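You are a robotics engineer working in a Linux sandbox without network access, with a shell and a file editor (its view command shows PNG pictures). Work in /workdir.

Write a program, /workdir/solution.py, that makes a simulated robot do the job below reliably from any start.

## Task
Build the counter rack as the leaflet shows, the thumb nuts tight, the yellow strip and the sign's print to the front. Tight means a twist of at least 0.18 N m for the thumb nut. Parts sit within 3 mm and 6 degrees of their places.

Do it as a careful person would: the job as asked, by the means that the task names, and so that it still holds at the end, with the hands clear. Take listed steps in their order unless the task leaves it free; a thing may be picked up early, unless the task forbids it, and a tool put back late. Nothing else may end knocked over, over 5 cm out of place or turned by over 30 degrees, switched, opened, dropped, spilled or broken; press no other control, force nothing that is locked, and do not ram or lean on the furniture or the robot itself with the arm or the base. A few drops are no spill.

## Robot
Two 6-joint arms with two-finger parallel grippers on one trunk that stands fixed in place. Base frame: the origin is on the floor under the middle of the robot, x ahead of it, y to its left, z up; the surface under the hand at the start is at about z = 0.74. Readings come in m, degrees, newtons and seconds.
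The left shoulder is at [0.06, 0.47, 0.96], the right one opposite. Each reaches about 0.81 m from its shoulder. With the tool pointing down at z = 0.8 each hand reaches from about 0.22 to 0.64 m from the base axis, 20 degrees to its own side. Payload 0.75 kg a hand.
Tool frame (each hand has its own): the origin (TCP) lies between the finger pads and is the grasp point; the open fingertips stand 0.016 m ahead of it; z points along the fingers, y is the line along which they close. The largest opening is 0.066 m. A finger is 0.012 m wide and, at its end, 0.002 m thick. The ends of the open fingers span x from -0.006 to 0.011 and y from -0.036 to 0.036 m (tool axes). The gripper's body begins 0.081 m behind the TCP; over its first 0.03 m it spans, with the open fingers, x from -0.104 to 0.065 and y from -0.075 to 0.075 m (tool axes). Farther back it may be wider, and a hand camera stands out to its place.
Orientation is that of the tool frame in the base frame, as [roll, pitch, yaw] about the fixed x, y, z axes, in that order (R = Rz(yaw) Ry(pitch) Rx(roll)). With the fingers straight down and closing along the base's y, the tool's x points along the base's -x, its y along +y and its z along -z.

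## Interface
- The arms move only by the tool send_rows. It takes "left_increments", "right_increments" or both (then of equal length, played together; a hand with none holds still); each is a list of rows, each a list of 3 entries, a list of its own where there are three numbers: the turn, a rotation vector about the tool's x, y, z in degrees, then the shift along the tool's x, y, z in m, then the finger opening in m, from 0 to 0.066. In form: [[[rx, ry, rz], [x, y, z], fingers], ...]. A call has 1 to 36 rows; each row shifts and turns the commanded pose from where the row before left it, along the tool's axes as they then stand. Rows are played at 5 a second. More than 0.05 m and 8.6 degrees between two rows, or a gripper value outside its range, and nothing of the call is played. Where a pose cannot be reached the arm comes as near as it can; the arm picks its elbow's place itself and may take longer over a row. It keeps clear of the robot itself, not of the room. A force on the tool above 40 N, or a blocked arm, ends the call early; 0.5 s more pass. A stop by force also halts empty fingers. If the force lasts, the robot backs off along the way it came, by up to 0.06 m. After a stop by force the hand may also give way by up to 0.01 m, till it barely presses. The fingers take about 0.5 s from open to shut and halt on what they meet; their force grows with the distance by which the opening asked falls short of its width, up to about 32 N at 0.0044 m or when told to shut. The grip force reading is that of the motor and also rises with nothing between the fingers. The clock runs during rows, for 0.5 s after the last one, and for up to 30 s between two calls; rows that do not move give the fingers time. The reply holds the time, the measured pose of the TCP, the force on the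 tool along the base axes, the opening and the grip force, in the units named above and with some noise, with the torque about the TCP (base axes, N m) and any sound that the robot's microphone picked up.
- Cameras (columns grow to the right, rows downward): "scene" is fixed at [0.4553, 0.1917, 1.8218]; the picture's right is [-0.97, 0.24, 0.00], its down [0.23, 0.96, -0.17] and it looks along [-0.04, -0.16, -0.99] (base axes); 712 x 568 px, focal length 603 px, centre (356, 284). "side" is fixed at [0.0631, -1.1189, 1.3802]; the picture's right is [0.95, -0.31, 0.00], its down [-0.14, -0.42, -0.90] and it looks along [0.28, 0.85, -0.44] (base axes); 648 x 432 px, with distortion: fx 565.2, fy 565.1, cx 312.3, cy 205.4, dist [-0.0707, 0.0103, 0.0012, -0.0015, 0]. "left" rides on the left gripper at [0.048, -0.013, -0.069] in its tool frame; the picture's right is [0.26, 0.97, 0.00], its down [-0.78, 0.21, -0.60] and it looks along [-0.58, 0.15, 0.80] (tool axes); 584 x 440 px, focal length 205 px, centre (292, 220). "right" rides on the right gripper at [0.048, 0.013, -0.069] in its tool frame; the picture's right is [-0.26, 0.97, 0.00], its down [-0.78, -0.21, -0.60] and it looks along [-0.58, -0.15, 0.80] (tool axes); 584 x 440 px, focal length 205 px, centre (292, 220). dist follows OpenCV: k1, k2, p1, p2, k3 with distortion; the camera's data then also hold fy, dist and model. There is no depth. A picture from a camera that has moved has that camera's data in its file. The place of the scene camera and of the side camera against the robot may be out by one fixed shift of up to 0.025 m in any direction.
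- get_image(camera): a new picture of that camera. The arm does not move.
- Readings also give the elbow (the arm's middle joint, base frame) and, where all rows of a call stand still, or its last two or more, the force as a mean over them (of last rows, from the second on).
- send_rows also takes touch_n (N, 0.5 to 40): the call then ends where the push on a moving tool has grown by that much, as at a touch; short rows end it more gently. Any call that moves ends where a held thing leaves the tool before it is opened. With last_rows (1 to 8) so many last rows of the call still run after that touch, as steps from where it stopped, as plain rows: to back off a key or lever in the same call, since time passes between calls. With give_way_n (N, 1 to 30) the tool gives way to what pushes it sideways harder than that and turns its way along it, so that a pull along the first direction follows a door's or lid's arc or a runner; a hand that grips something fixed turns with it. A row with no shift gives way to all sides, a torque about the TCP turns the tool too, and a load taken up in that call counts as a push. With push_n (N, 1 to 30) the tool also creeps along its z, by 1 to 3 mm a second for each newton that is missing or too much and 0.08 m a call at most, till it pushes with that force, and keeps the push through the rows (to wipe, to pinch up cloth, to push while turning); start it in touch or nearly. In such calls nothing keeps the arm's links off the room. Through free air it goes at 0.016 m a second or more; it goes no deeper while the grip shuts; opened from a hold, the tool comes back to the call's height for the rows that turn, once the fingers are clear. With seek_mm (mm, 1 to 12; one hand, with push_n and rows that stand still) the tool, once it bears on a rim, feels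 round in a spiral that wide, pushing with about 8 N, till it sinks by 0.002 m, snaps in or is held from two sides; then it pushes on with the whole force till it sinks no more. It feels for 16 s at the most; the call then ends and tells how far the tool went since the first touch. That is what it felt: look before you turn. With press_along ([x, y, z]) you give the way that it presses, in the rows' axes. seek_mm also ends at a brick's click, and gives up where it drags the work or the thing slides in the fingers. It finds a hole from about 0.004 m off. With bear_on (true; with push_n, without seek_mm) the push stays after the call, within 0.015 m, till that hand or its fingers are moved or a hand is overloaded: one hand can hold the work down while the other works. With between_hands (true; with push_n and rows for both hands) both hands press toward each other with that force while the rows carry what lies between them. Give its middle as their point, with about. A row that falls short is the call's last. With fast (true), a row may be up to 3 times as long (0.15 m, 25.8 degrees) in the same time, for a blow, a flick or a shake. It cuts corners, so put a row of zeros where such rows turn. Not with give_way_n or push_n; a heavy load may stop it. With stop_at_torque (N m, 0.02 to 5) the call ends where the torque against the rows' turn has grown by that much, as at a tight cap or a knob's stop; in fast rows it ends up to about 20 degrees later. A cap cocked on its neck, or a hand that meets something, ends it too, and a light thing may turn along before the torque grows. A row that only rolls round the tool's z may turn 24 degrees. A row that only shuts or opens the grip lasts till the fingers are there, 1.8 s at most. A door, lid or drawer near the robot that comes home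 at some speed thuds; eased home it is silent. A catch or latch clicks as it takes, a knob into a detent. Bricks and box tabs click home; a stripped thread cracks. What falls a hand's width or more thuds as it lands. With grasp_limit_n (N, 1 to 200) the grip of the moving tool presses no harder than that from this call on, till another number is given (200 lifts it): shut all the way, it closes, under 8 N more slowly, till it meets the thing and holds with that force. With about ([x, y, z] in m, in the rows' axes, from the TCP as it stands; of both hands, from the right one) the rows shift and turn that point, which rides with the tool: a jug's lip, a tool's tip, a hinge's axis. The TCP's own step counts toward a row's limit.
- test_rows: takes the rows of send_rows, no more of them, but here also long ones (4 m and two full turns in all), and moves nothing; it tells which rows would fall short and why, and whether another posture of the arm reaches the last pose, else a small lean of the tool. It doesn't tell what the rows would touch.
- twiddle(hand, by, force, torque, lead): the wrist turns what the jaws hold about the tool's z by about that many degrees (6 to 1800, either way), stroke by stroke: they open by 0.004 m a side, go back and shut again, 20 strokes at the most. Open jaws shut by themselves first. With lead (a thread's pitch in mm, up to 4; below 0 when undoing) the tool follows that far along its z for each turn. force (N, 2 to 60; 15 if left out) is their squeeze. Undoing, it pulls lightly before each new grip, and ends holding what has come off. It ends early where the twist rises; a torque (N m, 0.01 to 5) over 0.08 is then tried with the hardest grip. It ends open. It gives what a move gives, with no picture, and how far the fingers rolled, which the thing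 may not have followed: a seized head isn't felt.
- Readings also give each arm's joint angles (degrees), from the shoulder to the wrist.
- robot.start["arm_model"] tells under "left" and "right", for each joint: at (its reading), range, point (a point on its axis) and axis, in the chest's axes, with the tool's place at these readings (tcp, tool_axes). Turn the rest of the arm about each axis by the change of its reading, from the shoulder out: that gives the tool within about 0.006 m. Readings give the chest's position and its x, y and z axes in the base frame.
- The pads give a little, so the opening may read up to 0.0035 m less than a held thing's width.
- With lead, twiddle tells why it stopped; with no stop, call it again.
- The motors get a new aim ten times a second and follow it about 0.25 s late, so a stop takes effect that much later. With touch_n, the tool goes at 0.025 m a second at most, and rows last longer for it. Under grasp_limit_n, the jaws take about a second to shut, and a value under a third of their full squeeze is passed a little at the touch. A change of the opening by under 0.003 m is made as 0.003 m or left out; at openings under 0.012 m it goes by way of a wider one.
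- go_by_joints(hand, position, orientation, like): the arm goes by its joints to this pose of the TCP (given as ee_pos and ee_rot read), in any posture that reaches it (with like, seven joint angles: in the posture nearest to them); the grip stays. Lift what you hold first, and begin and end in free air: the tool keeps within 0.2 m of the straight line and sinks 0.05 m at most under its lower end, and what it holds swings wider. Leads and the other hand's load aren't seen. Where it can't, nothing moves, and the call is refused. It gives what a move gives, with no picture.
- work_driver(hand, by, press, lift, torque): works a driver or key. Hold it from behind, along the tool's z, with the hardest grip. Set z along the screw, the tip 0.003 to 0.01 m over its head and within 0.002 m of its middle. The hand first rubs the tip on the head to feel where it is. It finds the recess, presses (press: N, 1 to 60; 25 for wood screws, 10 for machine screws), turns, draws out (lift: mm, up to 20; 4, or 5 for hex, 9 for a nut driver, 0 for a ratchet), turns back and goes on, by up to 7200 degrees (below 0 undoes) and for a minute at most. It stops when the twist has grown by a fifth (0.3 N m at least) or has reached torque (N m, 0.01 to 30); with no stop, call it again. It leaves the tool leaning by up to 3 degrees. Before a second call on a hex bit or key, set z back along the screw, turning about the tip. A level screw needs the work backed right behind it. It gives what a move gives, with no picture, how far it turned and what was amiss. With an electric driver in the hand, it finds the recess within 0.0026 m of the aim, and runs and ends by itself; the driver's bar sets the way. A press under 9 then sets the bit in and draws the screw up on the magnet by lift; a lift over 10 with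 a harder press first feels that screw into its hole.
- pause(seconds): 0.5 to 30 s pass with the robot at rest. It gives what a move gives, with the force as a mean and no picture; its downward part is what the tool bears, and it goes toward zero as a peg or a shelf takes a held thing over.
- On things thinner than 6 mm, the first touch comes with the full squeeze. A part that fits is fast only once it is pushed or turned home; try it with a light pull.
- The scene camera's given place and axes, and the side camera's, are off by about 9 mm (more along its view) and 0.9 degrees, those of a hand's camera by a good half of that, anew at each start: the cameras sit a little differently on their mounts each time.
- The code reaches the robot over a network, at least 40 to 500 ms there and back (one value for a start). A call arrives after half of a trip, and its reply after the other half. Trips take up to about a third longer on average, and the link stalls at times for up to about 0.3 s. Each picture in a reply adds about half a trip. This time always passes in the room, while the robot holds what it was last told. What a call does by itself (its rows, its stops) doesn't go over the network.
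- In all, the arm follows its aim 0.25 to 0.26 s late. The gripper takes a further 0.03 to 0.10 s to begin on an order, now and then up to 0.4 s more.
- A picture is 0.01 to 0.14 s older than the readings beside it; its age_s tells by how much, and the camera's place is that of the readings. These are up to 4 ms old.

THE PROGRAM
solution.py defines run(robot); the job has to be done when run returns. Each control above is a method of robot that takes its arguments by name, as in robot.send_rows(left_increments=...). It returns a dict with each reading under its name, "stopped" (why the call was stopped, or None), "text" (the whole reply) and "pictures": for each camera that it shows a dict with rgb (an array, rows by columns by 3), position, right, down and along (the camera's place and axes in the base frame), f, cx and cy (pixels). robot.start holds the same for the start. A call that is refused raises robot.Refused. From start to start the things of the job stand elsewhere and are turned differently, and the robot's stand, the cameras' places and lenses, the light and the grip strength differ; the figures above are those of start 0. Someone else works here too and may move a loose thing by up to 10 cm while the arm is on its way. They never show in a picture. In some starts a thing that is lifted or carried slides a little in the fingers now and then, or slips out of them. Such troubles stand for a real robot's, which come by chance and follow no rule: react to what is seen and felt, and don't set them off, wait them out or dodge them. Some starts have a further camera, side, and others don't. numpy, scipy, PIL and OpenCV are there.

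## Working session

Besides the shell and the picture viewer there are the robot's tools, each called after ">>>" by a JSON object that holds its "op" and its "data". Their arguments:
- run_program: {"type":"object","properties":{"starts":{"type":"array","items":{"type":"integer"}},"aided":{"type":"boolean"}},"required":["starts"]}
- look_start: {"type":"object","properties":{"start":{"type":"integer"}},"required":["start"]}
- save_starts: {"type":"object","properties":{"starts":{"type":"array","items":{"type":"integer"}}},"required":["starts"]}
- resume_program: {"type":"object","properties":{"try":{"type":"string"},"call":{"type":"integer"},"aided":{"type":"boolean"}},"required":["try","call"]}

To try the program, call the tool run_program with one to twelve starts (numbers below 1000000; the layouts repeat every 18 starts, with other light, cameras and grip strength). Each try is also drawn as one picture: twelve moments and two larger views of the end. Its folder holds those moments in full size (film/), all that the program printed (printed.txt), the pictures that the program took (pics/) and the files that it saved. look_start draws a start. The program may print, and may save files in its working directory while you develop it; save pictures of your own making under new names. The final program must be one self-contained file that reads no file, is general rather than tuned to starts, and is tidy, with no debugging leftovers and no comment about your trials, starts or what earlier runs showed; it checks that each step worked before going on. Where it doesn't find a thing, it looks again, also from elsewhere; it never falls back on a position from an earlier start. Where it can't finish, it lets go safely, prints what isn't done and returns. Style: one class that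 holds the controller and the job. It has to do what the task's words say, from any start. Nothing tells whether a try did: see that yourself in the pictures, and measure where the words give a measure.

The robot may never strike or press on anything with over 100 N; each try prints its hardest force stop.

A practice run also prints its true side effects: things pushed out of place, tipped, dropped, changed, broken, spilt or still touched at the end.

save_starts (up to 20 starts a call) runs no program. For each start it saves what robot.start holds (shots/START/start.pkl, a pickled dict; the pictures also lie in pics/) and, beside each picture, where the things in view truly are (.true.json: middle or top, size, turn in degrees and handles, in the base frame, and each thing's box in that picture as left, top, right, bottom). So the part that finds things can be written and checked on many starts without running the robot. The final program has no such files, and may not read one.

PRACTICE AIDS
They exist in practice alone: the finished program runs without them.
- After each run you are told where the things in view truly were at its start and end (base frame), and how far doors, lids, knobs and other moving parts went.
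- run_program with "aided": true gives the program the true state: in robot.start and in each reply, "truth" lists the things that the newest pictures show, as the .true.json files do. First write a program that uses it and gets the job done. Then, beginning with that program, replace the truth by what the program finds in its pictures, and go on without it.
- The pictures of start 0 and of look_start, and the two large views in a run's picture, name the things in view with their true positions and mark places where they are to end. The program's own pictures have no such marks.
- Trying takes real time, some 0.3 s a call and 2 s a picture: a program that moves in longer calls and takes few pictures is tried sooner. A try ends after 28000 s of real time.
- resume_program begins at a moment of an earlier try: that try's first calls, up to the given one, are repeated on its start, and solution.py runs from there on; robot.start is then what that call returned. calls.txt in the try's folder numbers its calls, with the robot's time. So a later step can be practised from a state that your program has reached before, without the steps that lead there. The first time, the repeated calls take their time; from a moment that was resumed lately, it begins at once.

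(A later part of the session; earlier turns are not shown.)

```bash
cd /workdir/src; cat p5_control.py
```

```text
class RackBuilder:
    """Controls both arms, measures with the cameras and does the job."""

    def __init__(self, robot):
        self.robot = robot
        self.reading = robot.start
        self.arms = {}
        for hand in HANDS:
            self.arms[hand] = SimpleNamespace(grip=OPEN, offset=np.zeros(6), rated_mount=None, mount=None,
                                              held=None, hold=None)
            self.lose_aim(hand)
        self.scene_fix = self.table_edge = self.table_spots = self.watcher = self.watched = None
        self.reserved = []
        self.base, self.pan, self.leaflet, post_board, sign_board = self.parts = [
            make_part(kind, np.eye(4)) for kind in ("base", "pan", "leaflet", "post board", "sign board")]
        self.guard = make_part("guard", shift(0, STAND_Y, BOARD), sign_board)
        self.sign = make_part("sign", shift(0, HOLDER_Y, BOARD), sign_board)
        self.parts += [self.guard, self.sign] + [make_part("post", shift(x, y, BOARD), post_board) for x, y in CUPS]

    # ---------------------------------------------------------------- readings

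    def read_pose(self, hand):
        rotation = Rotation.from_euler("xyz", self.reading[hand + "_ee_rot"], degrees=True)
        return pose(self.reading[hand + "_ee_pos"], rotation.as_matrix())

    def read_joints(self, hand):
        return backward(hand, self.read_pose(hand))

    def joints(self, hand):
        return self.read_joints(hand) + self.arms[hand].offset

    def tool(self, hand):
        return forward(hand, self.joints(hand))

    def opening(self, hand):
        return self.reading[hand + "_opening"]

    # ---------------------------------------------------------------- moving

    def rows_to(self, hand, aim, pieces):
        """Rows that take the commanded pose to these joint aims, rounded as the robot rounds them."""
        arm, rows = self.arms[hand], []
        for left in range(pieces, 0, -1):
            step = to_twist(inverse(arm.command) @ forward(hand, aim)) / left
            turning, shifting = np.round(step[3:] / DEG, 2), np.round(step[:3], 4)
            rows.append([turning.tolist(), shifting.tolist(), arm.grip])
            arm.command = arm.command @ from_twist(np.r_[shifting, turning * DEG])
        arm.aim = np.array(aim)
        return rows

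    def rows_along(self, aims):
        """Rows that take one or both arms through lists of joint aims."""
        rows = {hand: [] for hand in aims}
        for targets in zip(*aims.values()):
            steps = np.array([to_twist(inverse(self.arms[hand].command) @ forward(hand, aim))
                              for hand, aim in zip(aims, targets)])
            pieces = 1 + int(max(norm(steps[:, :3]).max() / 0.049, norm(steps[:, 3:]).max() / (8.4 * DEG)))
            for hand, aim in zip(aims, targets):
                rows[hand] += self.rows_to(hand, aim, pieces)
        return rows

    def rows_still(self, hand, count, opening=None):
        """Rows that leave the arm at rest and may open or shut the fingers."""
        arm = self.arms[hand]
        arm.grip = arm.grip if opening is None else opening
        return [[[0, 0, 0], [0, 0, 0], arm.grip]] * count

    def rows_roll(self, hand, angle, step):
        """Rows that only roll the tool, in steps of at most this size."""
        arm, count = self.arms[hand], 1 + int(abs(angle) / step)
        degrees = round(float(angle / count / DEG), 2)
        rolled = np.eye(6)[5] * count * degrees * DEG
        arm.command, arm.aim, arm.goal = arm.command @ turn(2, rolled[5]), arm.aim + rolled, arm.goal + rolled
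        return [[[0, 0, degrees], [0, 0, 0], arm.grip]] * count

    def send(self, rows, **options):
        """Plays each hand's rows and tells whether they got to their end; a stop not asked for is a fault."""
        for first in range(0, max(map(len, rows.values())), 36):
            chunk, played = {hand + "_increments": part[first:first + 36] for hand, part in rows.items()}, False
            try:
                self.reading = self.robot.send_rows(**chunk, **options)
                stop = self.reading["stopped"] or ""
                played = not stop and not any("out of reach" in key for key in self.reading)
            finally:
                for hand in () if played else rows:
                    self.lose_aim(hand)
            if "left the tool" in stop:
                for hand in rows:
                    if hand + " hand" in stop or len(rows) == 1:
                        self.lose_part(hand)
            if stop and not ("stop_at_torque" in options and "torque" in stop):
                raise RuntimeError(stop)
            if not played:
                return False
        return True

    def play(self, aims, rest=0):
        return self.send({hand: rows + self.rows_still(hand, rest) for hand, rows in self.rows_along(aims).items()})

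    def lose_aim(self, hand):
        """After a call that left the commanded pose unknown, takes it to be where the arm rests."""
        arm = self.arms[hand]
        arm.goal, arm.way, arm.bias, arm.aim_known = self.joints(hand), np.zeros(6), np.zeros(6), False
        arm.aim = self.aim_for(hand, arm.goal)
        arm.command = forward(hand, arm.aim)

    def regain_aim(self, hand):
        """Lets the robot's own planner take up the aim, which makes the commanded pose known again."""
        arm = self.arms[hand]
        angles = Rotation.from_matrix(arm.command[:3, :3]).as_euler("xyz", degrees=True)
        self.reading = self.robot.go_by_joints(hand=hand, position=arm.command[:3, 3].tolist(),
                                               orientation=angles.tolist())
        arm.aim_known = not self.reading["stopped"]

    def aim_for(self, hand, q):
        arm = self.arms[hand]
        return q - arm.offset + lag(q, arm.way) + arm.bias

    def aims_along(self, paths, speed):
        """Aims for paths of true joint angles, easing in and out and leading each joint by its friction."""
        effort = 1e-9
        for hand, path in paths.items():
            tools = [forward(hand, q) for q in path]
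            steps = np.array([to_twist(inverse(a) @ b) for a, b in zip(tools, tools[1:])])
            effort = np.maximum(effort, np.maximum(norm(steps[:, :3]) / (0.2 * speed), norm(steps[:, 3:]) / (8 * DEG)))
        done = np.r_[0, np.cumsum(effort)]
        count = int(done[-1]) + 3
        pace = np.minimum(1, np.minimum(np.arange(1, count + 1) / 2, np.arange(count, 0, -1) / 3))
        aims = {hand: [] for hand in paths}
        for hand, path in paths.items():
            arm = self.arms[hand]
            for mark in np.cumsum(pace) / pace.sum() * done[-1]:
                q = np.array([np.interp(mark, done, column) for column in np.transpose(path)])
                arm.way = np.clip(arm.way + (q - arm.goal) / (0.06 * DEG), -1, 1)
                arm.goal = q
                aims[hand].append(self.aim_for(hand, q))
        return aims

    def follow(self, paths, speed=0.2, rest=1):
        return self.play(self.aims_along(paths, speed), rest)

    def planned(self, hand):
        """The pose that the tool was last sent to."""
        return forward(hand, self.arms[hand].goal)

    def straight(self, hand, goal):
        start = self.planned(hand)
        count = 2 + int(norm(to_twist(inverse(start) @ goal) * [1, 1, 1, 0.15, 0.15, 0.15]) / 0.01)
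        return [backward(hand, blend(start, goal, share)) for share in np.linspace(0, 1, count)]

    def move(self, hand, goal, speed=0.08, rest=1):
        return self.follow({hand: self.straight(hand, goal)}, speed, rest)

    def rise(self, hand, height, speed=0.08):
        self.move(hand, self.raised(hand, self.planned(hand), self.planned(hand)[2, 3] + height), speed)

    def settle(self, hand, goal, point=PINCH, across=0.7 * MM, angle=0.8 * DEG):
        """Brings a point of the tool frame to where the goal has it.

        The joints stick, so small nudges don't work. The arm backs off upwards and comes again with
        every joint turning, which repeats well, and takes the last miss into account.
        """
        arm, q = self.arms[hand], backward(hand, goal)
        weights = 1 / np.array([across, across, 2 * MM, angle, angle, angle])
        rates = jacobian(hand, q, apply(goal, point)) * weights[:, None]
        run = q - backward(hand, self.raised(hand, goal, goal[2, 3] + 0.008))
        limit = (3 if arm.held else 1.2) * DEG

        def miss(target):
            tool = self.tool(hand)
            return np.r_[apply(target, point) - apply(tool, point), to_twist(target @ inverse(tool))[3:]] * weights

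        for attempt in range(6):
            error = miss(goal)
            if max(norm(error[:2]), abs(error[2]), norm(error[3:])) < 1 + 0.15 * attempt:
                if norm(q - arm.goal) > 1e-6:
                    arm.bias, arm.goal = arm.bias + arm.goal - q, q
                return True
            way = np.where(np.abs(run) > 0.1 * DEG, np.sign(run), np.where(arm.way < 0, -1, 1))
            step = np.linalg.solve(rates.T @ rates + np.eye(6) / DEG ** 2, rates.T @ miss(self.planned(hand)))
            arm.bias = np.clip(arm.bias + (0.9 if attempt < 2 else 0.6) * step * (arm.way == way), -limit, limit)
            start = q - way * np.maximum(np.abs(run), 0.45 * DEG)
            aims = [aim for leg in ([arm.goal, start], [start, q]) for aim in self.aims_along({hand: leg}, 0.03)[hand]]
            if not self.play({hand: aims}, rest=2):
                break
        return False

    def pressing_aim(self, hand, force):
        """The aim that leads the joints by as much as makes the tool press with this force."""
        arm = self.arms[hand]
        lead = jacobian(hand, arm.goal, self.planned(hand)[:3, 3])[:3].T @ force / STIFFNESS
        return arm.goal - arm.offset + lag(arm.goal, np.clip(lead / (0.3 * DEG), -1, 1)) + arm.bias + lead

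    def relax(self, hand):
        """Takes the aim back to where the arm stands, so that it presses no more."""
        arm = self.arms[hand]
        arm.goal, arm.way = self.joints(hand), np.zeros(6)
        self.play({hand: np.linspace(arm.aim, self.aim_for(hand, arm.goal), 4)[1:]})

    def set_grip(self, hand, opening):
        self.send({hand: self.rows_still(hand, 2, opening)})

    # ---------------------------------------------------------------- keeping clear

    def others(self, hand, ignore):
        """The solids of the trunk, of all parts but these and of the hands but this one."""
        for holder, arm in self.arms.items():
            if arm.held:
                arm.held.place = self.tool(holder) @ arm.hold
        hands = [other for other in HANDS if other != hand and other not in ignore]
        return (TRUNK_SOLIDS + solids_of(without(self.parts, ignore)) + self.reserved
                + [solid for other in hands for solid in arm_solids(other, self.tool(other))])

    def clearances(self, hand, tools, opening, ignore=(), loaded=True):
        """How far the hand, with what it holds, is from everything else at each of these poses."""
        arm, points = self.arms[hand], hand_points(opening)
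        if arm.held and loaded:
            points = np.vstack([points, apply(arm.hold, arm.held.points)])
        swept = np.vstack([part for tool in tools for part in (apply(tool, points), forearm_points(hand, tool))])
        gaps = distances(swept, TABLE_SOLIDS + self.others(hand, [arm.held, *ignore]), 0.05).reshape(len(tools), -1)
        return (gaps - np.r_[0.04 * np.clip(-points[:, 2], 0, 0.1), np.zeros(len(FOREARM_POINTS))]).min(1)

    def raised(self, hand, tool, height):
        """The pose lifted to a height and drawn towards the shoulder as far as the reach demands."""
        lifted = shift(z=max(0, height - tool[2, 3])) @ tool
        wrist = to_wrist(hand, lifted)
        reach = max(REACH - 0.01, norm(to_wrist(hand, tool)))
        excess = norm(wrist[:2]) - np.sqrt(max(reach ** 2 - wrist[2] ** 2, 0.01))
        return shift(*(-max(excess, 0) * unit(wrist[:2]))) @ lifted

    def route(self, hand, start, goal, height):
        up, down = ([backward(hand, self.raised(hand, tool, z))
                     for z in np.linspace(tool[2, 3], height, 1 + max(0, int((height - tool[2, 3]) / 0.01)))]
                    for tool in (start, goal))
        count = 2 + int(np.abs(up[-1] - down[-1]).max() / (3 * DEG))
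        return up + list(np.linspace(up[-1], down[-1], count)) + down[::-1]

    def best_route(self, hand, goal, opening):
        """The lowest route that keeps clear of everything known, and by how much it falls short of that."""
        start, routes = self.planned(hand), []
        for height in np.r_[0, np.arange(min(start[2, 3], goal[2, 3]) + 0.02, 1.12, 0.02)]:
            path = self.route(hand, start, goal, height)
            tools = np.array([forward(hand, q) for q in path])
            gaps = self.clearances(hand, tools, opening)
            # Near its ends a route may pass closer to things, as far as the ends themselves do.
            needed = np.min([max(gaps[end], 0) - 3 * MM + 0.4 * norm(tools[:, :2, 3] - tools[end, :2, 3])
                             + 0.04 * norm(tools[:, :3, 0] - tools[end, :3, 0]) for end in (0, -1)], 0)
            needed[:4] = np.minimum(needed[:4], gaps[0] - 3 * MM)
            routes.append(((np.minimum(needed, 0.025) - gaps).max(), path))
            if routes[-1][0] <= 0:
                break
        return min(routes, key=lambda route: route[0])

    def travel(self, hand, goal, grip=None, rest=2, other_stays=False):
        """Goes to a pose through free air; the other hand makes way if need be, unless it has to stay."""
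        arm, opening = self.arms[hand], max(self.opening(hand), grip or 0)
        lack, path = self.best_route(hand, goal, opening)
        if lack > 0 and not other_stays and self.park(OTHER[hand], other_stays=True):
            lack, path = self.best_route(hand, goal, opening)
        if lack > 0.012:
            raise RuntimeError("the %s hand has no clear way" % hand)
        if not arm.aim_known:
            self.regain_aim(hand)
        if not arm.held:
            arm.bias = np.zeros(6)
        arm.grip = arm.grip if grip is None else grip
        if not self.follow({hand: path}, rest=rest):
            raise RuntimeError("the %s arm fell short on its way" % hand)

    def park(self, hand, other_stays=False):
        """Takes a hand out to its side; tells whether it had to move."""
        aside = pointing(hand, (0.3, 0.68 * SIDE[hand], 1.05), np.pi)
        away = norm(aside[:3, 3] - self.tool(hand)[:3, 3]) > 0.04
        if away:
            self.travel(hand, aside, rest=0, other_stays=other_stays)
        return away

    def make_room(self, hand, spot):
        """Parks the other hand if it is near a spot where this one is to work."""
        if norm((self.tool(OTHER[hand])[:3, 3] - spot)[:2]) < 0.36:
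            self.park(OTHER[hand])

    # ---------------------------------------------------------------- seeing

    def picture(self, camera):
        return self.robot.get_image(camera=camera)["pictures"][camera]

    def look(self, hand, doubt=(1.5, 0.3)):
        """A view from a hand's camera, with the camera and the tool at their true poses within a doubt."""
        arm, picture = self.arms[hand], self.picture(hand)
        if arm.rated_mount is None:
            arm.mount = arm.rated_mount = inverse(self.read_pose(hand)) @ camera_pose(picture)
        joints = backward(hand, camera_pose(picture) @ inverse(arm.rated_mount))
        tool = forward(hand, joints + arm.offset)
        view = make_view(picture, tool @ arm.mount)
        view.hand, view.joints, view.tool, view.opening, view.doubt = hand, joints, tool, self.opening(hand), doubt
        mask_fingers(view, tool, view.opening)
        return view

    def vantage(self, hand, points, span, yaw=0, lean=0, ignore=(), aside=0, around=()):
        """A clear pose from which the hand's camera sees all the points, with what is around them in its picture.

        It comes as near as it can to this distance, heading (from the shoulder's side) and lean, in degrees.
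        """
        points = np.reshape(points, (-1, 3))
        framed = np.vstack([points, np.reshape(around, (-1, 3))])
        centre, screens = framed.mean(0), self.others(hand, ignore)
        inward = heading(SHOULDER[hand] - centre) + aside * DEG
        options = grid((0, 0.03, 0.06, 0.1), (0, 30, -30, 60, -60, 90, -90, 180), np.arange(0, 80, 8),
                       (0, 20, -20, 40, -40, 65, -65))
        costs = np.abs(options - [0, 0, lean, 0]) @ [30, 1 / 40, 1 / 12, 1 / 45]
        for farther, spin, tilt, swing in options[np.argsort(costs, kind="stable")]:
            spot = LENS + (span + farther) * np.array([-0.16, 0, 1])
            tool = (pose(centre) @ turn(2, inward + swing * DEG) @ turn(1, tilt * DEG)
                    @ turn(2, (yaw + spin - swing) * DEG) @ turn(0, np.pi) @ pose(-spot))
            x, y, z = (apply(inverse(tool), framed) - LENS).T
            if ((x < 0.14 * z) & (x > -0.5 * z) & (np.abs(y) < 0.6 * z)).all() and reachable(hand, tool, REACH - 0.012):
                eye = apply(tool, LENS)
                covered = hidden(points + 0.016 * unit(eye - points), eye, screens).any()
                if not covered and self.clearances(hand, [tool], OPEN, [h for h in ignore if h in HANDS]) > 0.025:
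                    return tool
        raise RuntimeError("the %s hand can't get a view" % hand)

    def find_mount(self, hand, views):
        """Finds from the fingers' outline how the camera sits on the hand."""
        arm = self.arms[hand]
        for view in views:
            view.camera, view.free, view.slopes = arm.rated_mount, np.ones_like(view.free), {}
        outline, basis = (lambda eye: finger_outline(views[0].opening)), spread(np.eye(4), arm.rated_mount, 5, 0.35)
        start = seek(views, outline, np.eye(4), basis, scales=(10, 7, 5, 3, 2, 1.5))
        found = fit(views, outline, np.eye(4), basis, start=start)
        if found.share < 0.6:
            raise RuntimeError("the %s fingers aren't seen" % hand)
        arm.mount = inverse(found.place) @ arm.rated_mount
        arm.fingers = (arm.mount, found.information / len(views))

    def solve_offsets(self, base, sightings):
        """Fits joint offsets, camera mounts and the base's place to views of the base; gives the misfits."""
        def root(information, floor):
            return np.linalg.inv(np.linalg.cholesky(np.linalg.inv(information + np.eye(6)) + floor @ floor.T))

        def unpack(x):
            for i, hand in enumerate(HANDS):
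                arm = self.arms[hand]
                arm.offset = x[12 * i:12 * i + 6]
                if arm.rated_mount is not None:
                    arm.mount = arm.rated_mount @ from_twist(x[12 * i + 6:12 * i + 12])
            base.place = shift(*x[24:27]) @ first @ turn(2, x[27])

        def residuals(x):
            unpack(x)
            terms = [weight @ to_twist(inverse(seen) @ inverse(forward(hand, q + self.arms[hand].offset)
                                                               @ self.arms[hand].mount) @ base.place)
                     for (hand, q, seen, _), weight in zip(sightings, weights)]
            terms += [weight @ to_twist(self.arms[hand].fingers[0] @ inverse(self.arms[hand].mount))
                      for hand, weight in finger_weights.items()]
            return np.r_[np.ravel(terms), x / scale]

        first = level(base.place, TABLE)
        scale = np.r_[np.tile(np.r_[[1.5 * DEG] * 6, [5 * MM] * 3, [0.35 * DEG] * 3], 2), 0.02, 0.02, 0.001, 0.1]
        weights = [root(information, spread(seen, np.eye(4), 0.5, 0.1)) for _, _, seen, information in sightings]
        finger_weights = {hand: root(self.arms[hand].fingers[1], spread(np.eye(4), np.eye(4), 0.3, 0.15))
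                          for hand in {sighting[0] for sighting in sightings}}
        solution = least_squares(residuals, np.zeros(28), x_scale=scale, loss="soft_l1", f_scale=2)
        return norm(residuals(solution.x)[:6 * len(sightings)].reshape(-1, 6))

    def calibrate(self, base):
        """Views the base from several sides with each hand to learn where the hands truly are."""
        sightings = []
        for hand in HANDS:
            for k, (roll, span, tilt) in enumerate(((0, 0.27, 0), (70, 0.22, 0), (140, 0.25, 16), (-90, 0.24, 8))):
                self.travel(hand, self.vantage(hand, base.place[:3, 3], span, SIDE[hand] * roll, tilt, [base]), OPEN)
                view = self.look(hand)
                if k == 0:
                    self.find_mount(hand, [view])
                    view.camera, view.slopes = view.tool @ self.arms[hand].mount, {}
                    mask_fingers(view, view.tool, view.opening)
                doubt = (10, 2.2) if k == 0 else (5, 1.2)
                basis = np.hstack([spread(base.place, view.camera, *doubt),
                                   spread(base.place, base.place, (doubt[0], doubt[0], 0), (0, 0, doubt[1]))])
                found = locate([view], base.outline, base.place, basis, self.others(hand, [base]))
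                if found.share > 0.45 and found.count > 80:
                    sightings.append((hand, view.joints, inverse(view.camera) @ found.place, found.information))
                    self.solve_offsets(base, sightings)
                    self.arms[hand].goal = self.joints(hand)
            self.park(hand)
            if sum(sighting[0] == hand for sighting in sightings) < 3:
                raise RuntimeError("the %s hand doesn't see the base" % hand)
```

```bash
cd /workdir/src; cat p7_hands.py; cat hook.py
```

```text
    # ---------------------------------------------------------------- handling

    def stance(self, hand, places, grip, opening, rise, ignore, limit=np.inf):
        """Of the places that a part may have, the best one for this grip, with its cost.

        The hand has to be clear of other things there and able to rise.
        """
        tools, best = places @ grip, (limit, None)
        leans = np.arccos(np.clip(-tools[:, 2, 2], -1, 1)) / (30 * DEG) + 4 * np.abs(tools[:, 2, 1])
        for index in np.argsort(leans, kind="stable"):
            if leans[index] >= min(best[0], 2.4):
                break
            q = backward(hand, tools[index])
            cost = leans[index] + 0.3 * (q[5] / np.pi) ** 2 + 0.3 * q[3] ** 2
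            lifted = [shift(z=z) @ tools[index] for z in (0, rise / 2, rise)]
            if cost < best[0] and all(reachable(hand, tool) for tool in lifted):
                lifted += [self.raised(hand, tools[index], tools[index][2, 3] + z) for z in (0.06, 0.12)]
                gaps = self.clearances(hand, lifted, opening, [OTHER[hand], *ignore], loaded=False)
                cost += 30 * np.maximum(0, 0.015 - gaps).sum()
                if gaps.min() > 2 * MM and cost < best[0]:
                    best = cost, places[index]
        return best if best[1] is not None else (np.inf, None)

    def choose_grip(self, hands, part, seats, rise, grips=None):
        """The hand and the grip that suit both the part's place and one of the seats, or None."""
        style, best = STYLES[part.kind], SimpleNamespace(cost=np.inf, hand=None)
        takes = (flat_side_up(part.place) if style.spins is ROUND else part.place) @ style.takes
        if not seats:
            return None
        puts = np.concatenate([seat @ style.spins for seat in seats])
        options = [(cost, np.arccos(np.clip(-(takes @ grip)[:, 2, 2].min(), -1, 1)) / (30 * DEG),
                    np.arccos(np.clip(-(puts @ grip)[:, 2, 2].min(), -1, 1)) / (30 * DEG), grip)
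                   for cost, grip in grips or style.grips]
        for cost, least_take, least_put, grip in sorted(options, key=lambda option: sum(option[:3])):
            for hand in hands:
                if cost + least_take + least_put >= best.cost or max(least_take, least_put) > 2.4:
                    break
                taking, take = self.stance(hand, takes, grip, style.opening, style.lift, [part],
                                           best.cost - cost - least_put)
                if take is not None:
                    putting, put = self.stance(hand, puts, grip, style.opening, rise, [part], best.cost - cost - taking)
                    if put is not None:
                        best = SimpleNamespace(cost=cost + taking + putting, hand=hand, grip=grip, seat=put,
                                               take=inverse(part.place) @ take)
        return best if best.hand else None

    def close_in(self, hand, tool, height):
        """Settles at a height above a pose and comes straight down to it."""
        self.move(hand, shift(z=height) @ tool)
        self.settle(hand, shift(z=height) @ tool, across=MM)
        self.move(hand, tool, 0.04)

    def reach_for(self, hand, part, grip):
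        """Brings the open fingers round a part, after a look at it from just above."""
        style, tool = STYLES[part.kind], part.place @ grip
        self.make_room(hand, tool[:3, 3])
        self.travel(hand, self.raised(hand, tool, tool[2, 3] + style.hover), style.opening)
        found = self.find([part], self.look(hand), 3.5, 0 if style.spins is ROUND and part.place[2, 2] > 0.9 else 2)
        if not found.seen:
            self.forget(part)
            raise RuntimeError("the %s isn't where it was" % part.kind)
        part.place = found.place
        self.close_in(hand, part.place @ grip, 0.012)

    def check_grip(self, hand, part):
        if not 0.45 < self.opening(hand) / STYLES[part.kind].width < 1 + 0.005 / STYLES[part.kind].width:
            self.arms[hand].held = None
            self.forget(part)
            raise RuntimeError("the fingers don't hold the %s" % part.kind)

    def pick(self, part, choice):
        """Takes a part with the chosen grip, lifts it and checks how it sits in the fingers."""
        hand, arm = choice.hand, self.arms[choice.hand]
        self.reach_for(hand, part, choice.take @ choice.grip)
        local = inverse(self.tool(hand)) @ part.place @ choice.take
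        self.set_grip(hand, 0)
        self.check_grip(hand, part)
        arm.held, arm.hold = part, shift(y=-apply(local, apply(choice.grip, PINCH))[1]) @ local
        part.carrier = None
        self.rise(hand, STYLES[part.kind].lift, 0.05)
        self.check_grip(hand, part)
        self.check_hold(hand, self.look(hand), 1.5)

    def forget(self, part):
        """Notes that a part, and what it stood on, have to be looked for."""
        part.examined = (part.carrier or part).examined = False
        if part.kind == "nut":
            self.parts = without(self.parts, [part])

    def lose_part(self, hand):
        part, self.arms[hand].held = self.arms[hand].held, None
        if part is not None:
            self.forget(part)

    def check_hold(self, hand, view, wide=1.0):
        """Measures with the hand's own camera how the held part sits in the fingers; gives the doubt left."""
        arm, fits = self.arms[hand], []
        guess = view.tool @ arm.hold
        basis = spread(guess, view.tool @ pose(PINCH), *STYLES[arm.held.kind].play)
        for scale in (wide, 4):
            fits.append(locate([view], arm.held.outline, guess, scale * basis, self.others(hand, [arm.held])))
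            if fits[-1].share > 0.55:
                break
        found = max(fits, key=lambda option: option.merit - option.strain)
        if found.count < 15 or found.share < 0.4:
            return 2 * basis
        arm.hold = inverse(view.tool) @ found.place
        return found.doubt

    def post_watcher(self, hand, rack, seat):
        """Brings the other hand to where its camera sees the held part go onto its seat, if there is such a place."""
        arm, self.watcher, self.watched = self.arms[hand], OTHER[hand], None
        entry, feet = STYLES[arm.held.kind].entry, STYLES[arm.held.kind].feet
        marks = np.vstack([apply(seat, feet + (entry + z) * UP) for z in (0.004, arm.held.points[:, 2].max() / 2)])
        around = apply(rack[0].place, [(*socket, PLATE) for socket in SOCKETS] if arm.held is self.pan else PLATE * UP)
        self.reserved = [solid for z in (0, entry + 0.04)
                         for solid in arm_solids(hand, shift(z=z) @ seat @ inverse(arm.hold))]
        try:
            goal = self.vantage(self.watcher, marks, 0.27 if arm.held is self.pan else 0.2, 0, 40, [arm.held, hand], 0, around)
        except RuntimeError:
            return
        finally:
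            self.reserved = []
        self.travel(self.watcher, goal, OPEN)
        self.watched = self.find(rack, self.look(self.watcher, (5, 1.2)), 4, 1.5)
        if not self.watched.seen:
            raise RuntimeError("the rack isn't where it was")

    def watch(self, rack, part, doubt):
        """Measures with the watching hand's camera where a part is against the rack; gives its twist, or None."""
        view = self.look(self.watcher, (0.3, 0.1))
        reference = self.find(rack, view, 1, 0.3, self.watched.place)
        if reference.seen:
            self.watched = reference
        elif reference.count > 150 * reference.share:
            raise RuntimeError("the rack isn't where it was")
        guess, screens = reference.change @ part.place, moved(reference.change, self.others(view.hand, [part]))
        found, wider = (locate([view], part.outline, guess, basis, screens)
                        for basis in (doubt, combined(doubt, spread(guess, guess, (3, 3, 1), 0))))
        found = wider if wider.share > found.share + 0.08 else found
        return to_twist(inverse(guess) @ found.place) if found.count >= 15 and found.share >= 0.4 else None

    def measure(self, hand, rack, doubt):
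        """Updates how the held part sits in the fingers and where the rack is, from one or both cameras."""
        arm, view = self.arms[hand], self.look(hand)
        own = self.check_hold(hand, view)
        found, part = self.sight(rack, view, doubt, doubt / 4), arm.held
        part.place = self.tool(hand) @ arm.hold
        if self.watched is not None:
            own = combined(own, spread(part.place, part.place, 0.4, 0.4))
            both = combined(own, adjoint(part.place, found.place) @ found.doubt, spread(part.place, part.place, 0.5, 0.1))
            twist = self.watch(rack, part, both)
            if twist is not None:
                seen_at = part.place @ from_twist(twist)
                arm.hold = arm.hold @ from_twist(own @ own.T @ np.linalg.solve(both @ both.T, twist))
                part.place = self.tool(hand) @ arm.hold
                self.shift_parts(self.with_load(self.base), part.place @ inverse(seen_at))
                return
        if not found.seen:
            raise RuntimeError("the %s can't be seen against the rack" % part.kind)

    def miss(self, part, seat):
        """How far a part's feet are beside and above their places, and how far it is tilted."""
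        feet, local = STYLES[part.kind].feet, inverse(seat) @ part.place
        offsets = apply(local, feet) - feet
        return norm(offsets[:, :2]).max(), offsets[:, 2].max(), tilt_of(local)

    def lower(self, hand, depths, slack):
        """Lowers the tool to one depth after another till it stays behind by this much; tells whether it does."""
        start = self.planned(hand)
        high = self.tool(hand)[2, 3] - start[2, 3]
        for depth in depths:
            self.move(hand, shift(z=-depth - high) @ start, 0.03, rest=2)
            if self.tool(hand)[2, 3] > start[2, 3] - depth + slack:
                return True
        return False

    def insert(self, hand, rack, local):
        """Lowers the held part onto its seat, which is given in the frame of the rack's first part.

        If the part stays up on a rim, it is lifted and tried a little to one side.
        """
        arm, part = self.arms[hand], self.arms[hand].held
        style = STYLES[part.kind]

        def over(seat, height):
            return shift(z=style.entry + height) @ rack[0].place @ seat @ inverse(arm.hold)

        high = self.raised(hand, over(local, 0.01), over(local, 0.05 if part is self.sign else 0.03)[2, 3])
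        self.travel(hand, high, other_stays=self.watched is not None)
        for aside in SLOT_SEARCH if part is self.sign else SEARCH:
            seat = shift(*aside) @ local
            self.measure(hand, rack, 1.5 if any(aside) else 4)
            for _ in range(4):
                self.move(hand, over(seat, 0.005), 0.05)
                self.settle(hand, over(seat, 0.005), arm.hold[:3, 3], angle=0.5 * DEG)
                self.measure(hand, rack, 1)
                beside, _, tilt = self.miss(part, rack[0].place @ seat)
                if beside < 1.1 * MM and tilt < 1.5 * DEG:
                    break
            start = self.planned(hand)
            self.lower(hand, (0.014, style.entry + 0.007), 0.005)
            self.measure(hand, rack, 1)
            _, above, tilt = self.miss(part, rack[0].place @ seat)
            if above < 2.5 * MM and tilt < 2.5 * DEG:
                return
            self.move(hand, self.raised(hand, start, start[2, 3] + 0.008), 0.05)
        raise RuntimeError("the %s doesn't go into its place" % part.kind)

    def let_go(self, hand, rise=0.05):
        arm = self.arms[hand]
        self.relax(hand)
        part, arm.held = arm.held, None
        part.place = self.tool(hand) @ arm.hold
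        self.set_grip(hand, STYLES[part.kind].opening)
        if rise:
            self.rise(hand, rise)

    def set_down(self, hand, seat):
        """Puts the held part down on a flat spot."""
        arm, part = self.arms[hand], self.arms[hand].held
        tool = seat @ inverse(arm.hold)
        self.make_room(hand, seat[:3, 3])
        self.travel(hand, self.raised(hand, tool, tool[2, 3] + 0.03))
        self.check_hold(hand, self.look(hand))
        self.move(hand, shift(z=0.012) @ seat @ inverse(arm.hold))
        self.move(hand, shift(z=-0.005) @ seat @ inverse(arm.hold), 0.03, rest=2)
        self.let_go(hand)
        part.place, part.examined = seat, False

    def free_spots(self, part, room):
        """Spots on the table and in the fitted pan with this much room round them."""
        spots = self.table_spots[distances(self.table_spots, footprints(without(self.parts, [part])), 1) > room]
        if self.pan.fitted and room < 0.05:
            inside = apply(self.pan.place, grid((-0.04, -0.02, 0, 0.02, 0.04), (-0.05, -0.02), [PAN_FLOOR]))
            nuts = solids_of(without(self.of_kind("nut"), [part]))
            spots = np.vstack([inside[distances(inside, nuts, 1) > 0.035], spots])
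        return spots

import pickle, time, os, traceback
np.set_printoptions(precision=4, suppress=True, linewidth=170)
NAMES={'rack base':'base','top pan':'pan','rack post':'post','thumb nut':'nut','wire guard':'guard','price sign':'sign','post board':'post board','sign board':'sign board'}
def tw(M): t=to_twist(M); return np.r_[t[:3]*1e3,t[3:]/DEG].round(1)
class Spy:
    def __init__(s,robot): s.r=robot; s.start=robot.start; s.Refused=robot.Refused; s.n=0; s.calls=[]; s.truth=robot.start.get('truth'); s.t=0
    def __getattr__(s,name):
        def call(**kw):
            s.n+=1
            try: r=getattr(s.r,name)(**kw)
            except s.Refused as e:
                s.log('REFUSED',name,e); raise
            if r.get('truth'): s.truth=r['truth']
            s.t=r.get('t',s.t)
            s.calls.append((s.n,name,kw,{k:v for k,v in r.items() if k not in('pictures',)}))
            if r.get('stopped'): s.log('STOP',name,r['stopped'][:150])
            ex=[k for k in r if not k.startswith(('left_','right_','chest')) and k not in('t','stopped','text','pictures','truth','taken') and 'allow' not in k and not k.startswith('stop')]
            if ex: s.log('EXTRA',name,str({k:r[k] for k in ex})[:300])
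            return r
        return call
    def log(s,*a):
        with open('log.txt','a') as f: print('[%d]'%s.n,*a,file=f)
DEV=[None]; _locate=locate; _joined=joined
def joined(parts):
    o=_joined(parts)
    if len(parts)>1: o.__name__=parts[0].kind.replace(' ','')+'+'
    return o
def locate(views,outline,place,basis,solids=()):
    f=_locate(views,outline,place,basis,solids); s=DEV[0]; name=outline.__name__.replace('_outline','')
    if not s.quiet:
        s.log('  fit',views[0].__dict__.get('hand'),name,f.count,round(f.share,2),'strain',round(f.strain,1),tw(inverse(place)@f.place),'sd',(norm(f.doubt[:3])*1e3).round(1))
        for v in views: s.draw(v,[(outline,f.place)],name,solids)
    return f
_find_stud=find_stud
def find_stud(view,near):
    p=_find_stud(view,near); s=DEV[0]; s.log('  stud',((p-near)*1e3).round(1)); u=project(view,p).astype(int)
    im=cv2.resize(view.rgb[max(0,u[1]-30):u[1]+30,max(0,u[0]-30):u[0]+30,::-1],None,fx=5,fy=5,interpolation=cv2.INTER_CUBIC)
    for q in project(view,ring(p,2.4*MM,ANY,8)[:,:3]): cv2.circle(im,tuple(((q-np.maximum(u-30,0)+.5)*5).astype(int)),1,(0,255,0),-1)
    cv2.imwrite('s%03d.jpg'%view.n,im); return p
def quietly(name):
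    def call(s,*a):
        q,s.quiet=s.quiet,True
        try: return getattr(RackBuilder,name)(s,*a)
        finally: s.quiet=q
    return call
class Dev(RackBuilder):
    def __init__(s,robot):
        super().__init__(Spy(robot)); s.views=[]; s.quiet=False; s.log=s.robot.log; DEV[0]=s
    calibrate=quietly('calibrate'); spot_flats=quietly('spot_flats')
    def look(s,hand,*a):
        v=super().look(hand,*a)
        s.views.append(dict(n=s.robot.n,hand=hand,camera=v.camera,tool=v.tool,joints=v.joints,opening=v.opening,focal=v.focal,centre=v.centre,doubt=v.doubt,
            parts=[(p.kind,p.place.copy()) for p in s.parts],hold={h:(a.held.kind,a.hold.copy()) if a.held else None for h,a in s.arms.items()},tools={h:s.tool(h) for h in HANDS},truth=s.robot.truth))
        v.n=s.robot.n
        return v
    def settle(s,hand,goal,point=PINCH,*a,**kw):
        n=s.robot.n; e0=apply(s.tool(hand),point)-apply(goal,point); ok=super().settle(hand,goal,point,*a,**kw)
        s.log('settle',hand,ok,s.robot.n-n,(e0*1e3).round(1),'->',((apply(s.tool(hand),point)-apply(goal,point))*1e3).round(1),tw(s.tool(hand)@inverse(goal))[3:]); return ok
    def survey(s):
        try: super().survey()
        finally: s.log('SURVEY edge',s.table_edge,'leaflet',s.leaflet.place[:2,3],[(p.kind,s.err(p)) for p in s.parts if p.kind in FLAT or p.kind=='nut'])
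    def err(s,p):
        c=apply(p.place,(p.points.min(0)+p.points.max(0))/2); T=s.true(p.kind,c)
        if not T: return c.round(3).tolist()
        return ((c-T[0][0])*1e3).round().astype(int).tolist()+([round(wrap(heading(p.place[:3,0])-T[0][1]*DEG)/DEG)] if p.kind not in('nut','post') else [])
    def examine_nut(s,nut):
        if nut.examined: return
        try: quietly('examine_nut')(s,nut)
        finally: s.log('nut examined',nut.examined,s.err(nut),'tilt',round(tilt_of(nut.place)/DEG),s.true('nut',nut.place[:3,3]))
    def pick(s,part,c):
        t=part.place@c.take@c.grip; u=c.seat@c.grip
        s.log('PICK',part.kind,c.hand,'cost %.1f'%c.cost,'lean',round(180-tilt_of(t)/DEG),round(180-tilt_of(u)/DEG),(backward(c.hand,t)/DEG).round(),(backward(c.hand,u)/DEG).round(),'to',c.seat[:3,3])
        super().pick(part,c); s.log('  held',tw(s.arms[c.hand].hold@c.grip),'open',s.opening(c.hand),s.true(part.kind,part.place[:3,3]))
    def post_watcher(s,hand,rack,seat):
        super().post_watcher(hand,rack,seat); t=s.tool(OTHER[hand]); s.log('WATCHER',s.watched is not None,apply(t,LENS)-seat[:3,3],round(180-tilt_of(t)/DEG))
    def miss(s,part,seat):
        m=super().miss(part,seat); s.log('miss',part.kind,tw(inverse(seat)@part.place),'TRUE',s.true_rel(part)); return m
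    def true_rel(s,part):
        ref='pan' if part.kind in('nut','sign') else 'base'; B=s.true(ref); T=s.true(part.kind,part.place[:3,3])
        if not(B and T): return None
        M=shift(*B[0][0][:2],TABLE)@turn(2,B[0][1]*DEG)
        return (apply(inverse(M),T[0][0])*1e3).round(1),'tilt',T[0][2],'yaw',round(wrap((T[0][1]-B[0][1])*DEG)/DEG),T[0][3]
    def slide_base(s,route):
        r=super().slide_base(route); s.log('SLID',s.err(s.base),len(route),r,s.base.place[:2,3],round(heading(s.base.place[:3,0])/DEG)); return r
    def choose_sockets(s,places):
        c,P=super().choose_sockets(places); s.log('PINS',c,len(places),[(p.socket,round(180-tilt_of(p.tools[0])/DEG),round(float(p.merit),2)) for p in P.values()]); return c,P
    def regrip(s,hand,nut):
        if s.robot.truth: s.picture(hand)
        s.log('  regrip z',(s.tool(hand)[:3,3]-nut.place[:3,3]).round(4),'F',s.reading[hand+'_wrist_force'],'T',s.reading[hand+'_wrist_torque'][2],s.true_rel(nut)); super().regrip(hand,nut)
    def dip(s,hand,top,depths):
        r=super().dip(hand,top,depths); s.robot.truth and s.picture(hand)
        s.log('DIP top',(top[:3,3]*1e3).round(1),'rest',((r-top)[:3,3]*1e3).round(1),'F',s.reading[hand+'_wrist_force'],s.true_rel(s.arms[hand].held)); return r
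    def twist(s,hand):
        t=super().twist(hand); s.log('  twist %.2f'%t,round(s.read_joints(hand)[5]/DEG,1)); return t
    def attempt(s,name,step):
        if s.only and name not in s.only: return True
        s.log('=====',name,'t',s.robot.t,'cpu',round(time.process_time()))
        def wrapped():
            try: step()
            except Exception as e: s.log('FAULT',e,[f.name for f in traceback.extract_tb(e.__traceback__)][1:]); raise
        ok=super().attempt(name,wrapped); s.checkpoint(name.replace(' ','')); s.dump(); return ok
    def recover(s):
        s.faults+=1
        if s.faults>s.max_faults: raise KeyboardInterrupt
        super().recover()
    only=None; faults=0; max_faults=5
    def draw(s,view,items,name,solids=()):
        im=cv2.resize((255*(view.rgb[...,::-1]/255.)**.7).astype(np.uint8),None,fx=2,fy=2,interpolation=cv2.INTER_CUBIC)
        for outline,place in items:
            _,px,_=edges_in(view,outline,place,solids)
            for u in px[in_sight(view,px)]: cv2.circle(im,tuple((((u+.5)*2-.5)*16).round().astype(int)),14,(0,255,0),-1,cv2.LINE_AA,4)
        cv2.imwrite('v%03d_%s.jpg'%(getattr(view,'n',0),name.replace(' ','')),im,[1,80])
    def true(s,kind,near=None):
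        T=[t for t in s.robot.truth or [] if NAMES.get(t['name'])==kind]
        if near is not None: T=sorted(T,key=lambda t:norm(np.array(t['centre'][:2])-near[:2]))[:1]
        return [(t['centre'],t.get('yaw'),t.get('tilt'),t.get('foot_top_z')) for t in T]
    def state(s,hand,note=''):
        r=s.reading; s.log(note,hand,'tcp',s.tool(hand)[:3,3],'F',r.get(hand+'_mean force',r[hand+'_wrist_force']),'T',r[hand+'_wrist_torque'],'open',r[hand+'_opening'],r[hand+'_gripper_force'],'lag',((s.arms[hand].aim-s.read_joints(hand))/DEG).round(1))
    def checkpoint(s,name):
        st={k:v for k,v in s.__dict__.items() if k not in('robot','reading','views','log','only','faults','max_faults')}
        parts=s.parts+[a.held for a in s.arms.values() if a.held]
        for p in parts: p.outline=None
        pickle.dump(st,open('ck_%s.pkl'%name,'wb'))
        for p in parts: p.outline=KINDS[p.kind][0]
        s.log('CHECKPOINT',name)
    def restore(s,path):
        s.__dict__.update(pickle.load(open(path,'rb')))
        for p in s.parts:
            q=make_part(p.kind,p.place); p.outline,p.solids,p.points=q.outline,q.solids,q.points
    def dump(s):
        pickle.dump(s.views,open('views.pkl','wb')); pickle.dump(s.robot.calls,open('calls.pkl','wb'))
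def run(robot):
    d=Dev(robot); t=time.time()
    try: experiment(d)
    except (Exception,KeyboardInterrupt):
        print(traceback.format_exc()[-600:])
    finally: d.dump(); print('real',round(time.time()-t),'cpu',round(time.process_time()),'calls',d.robot.n)
```

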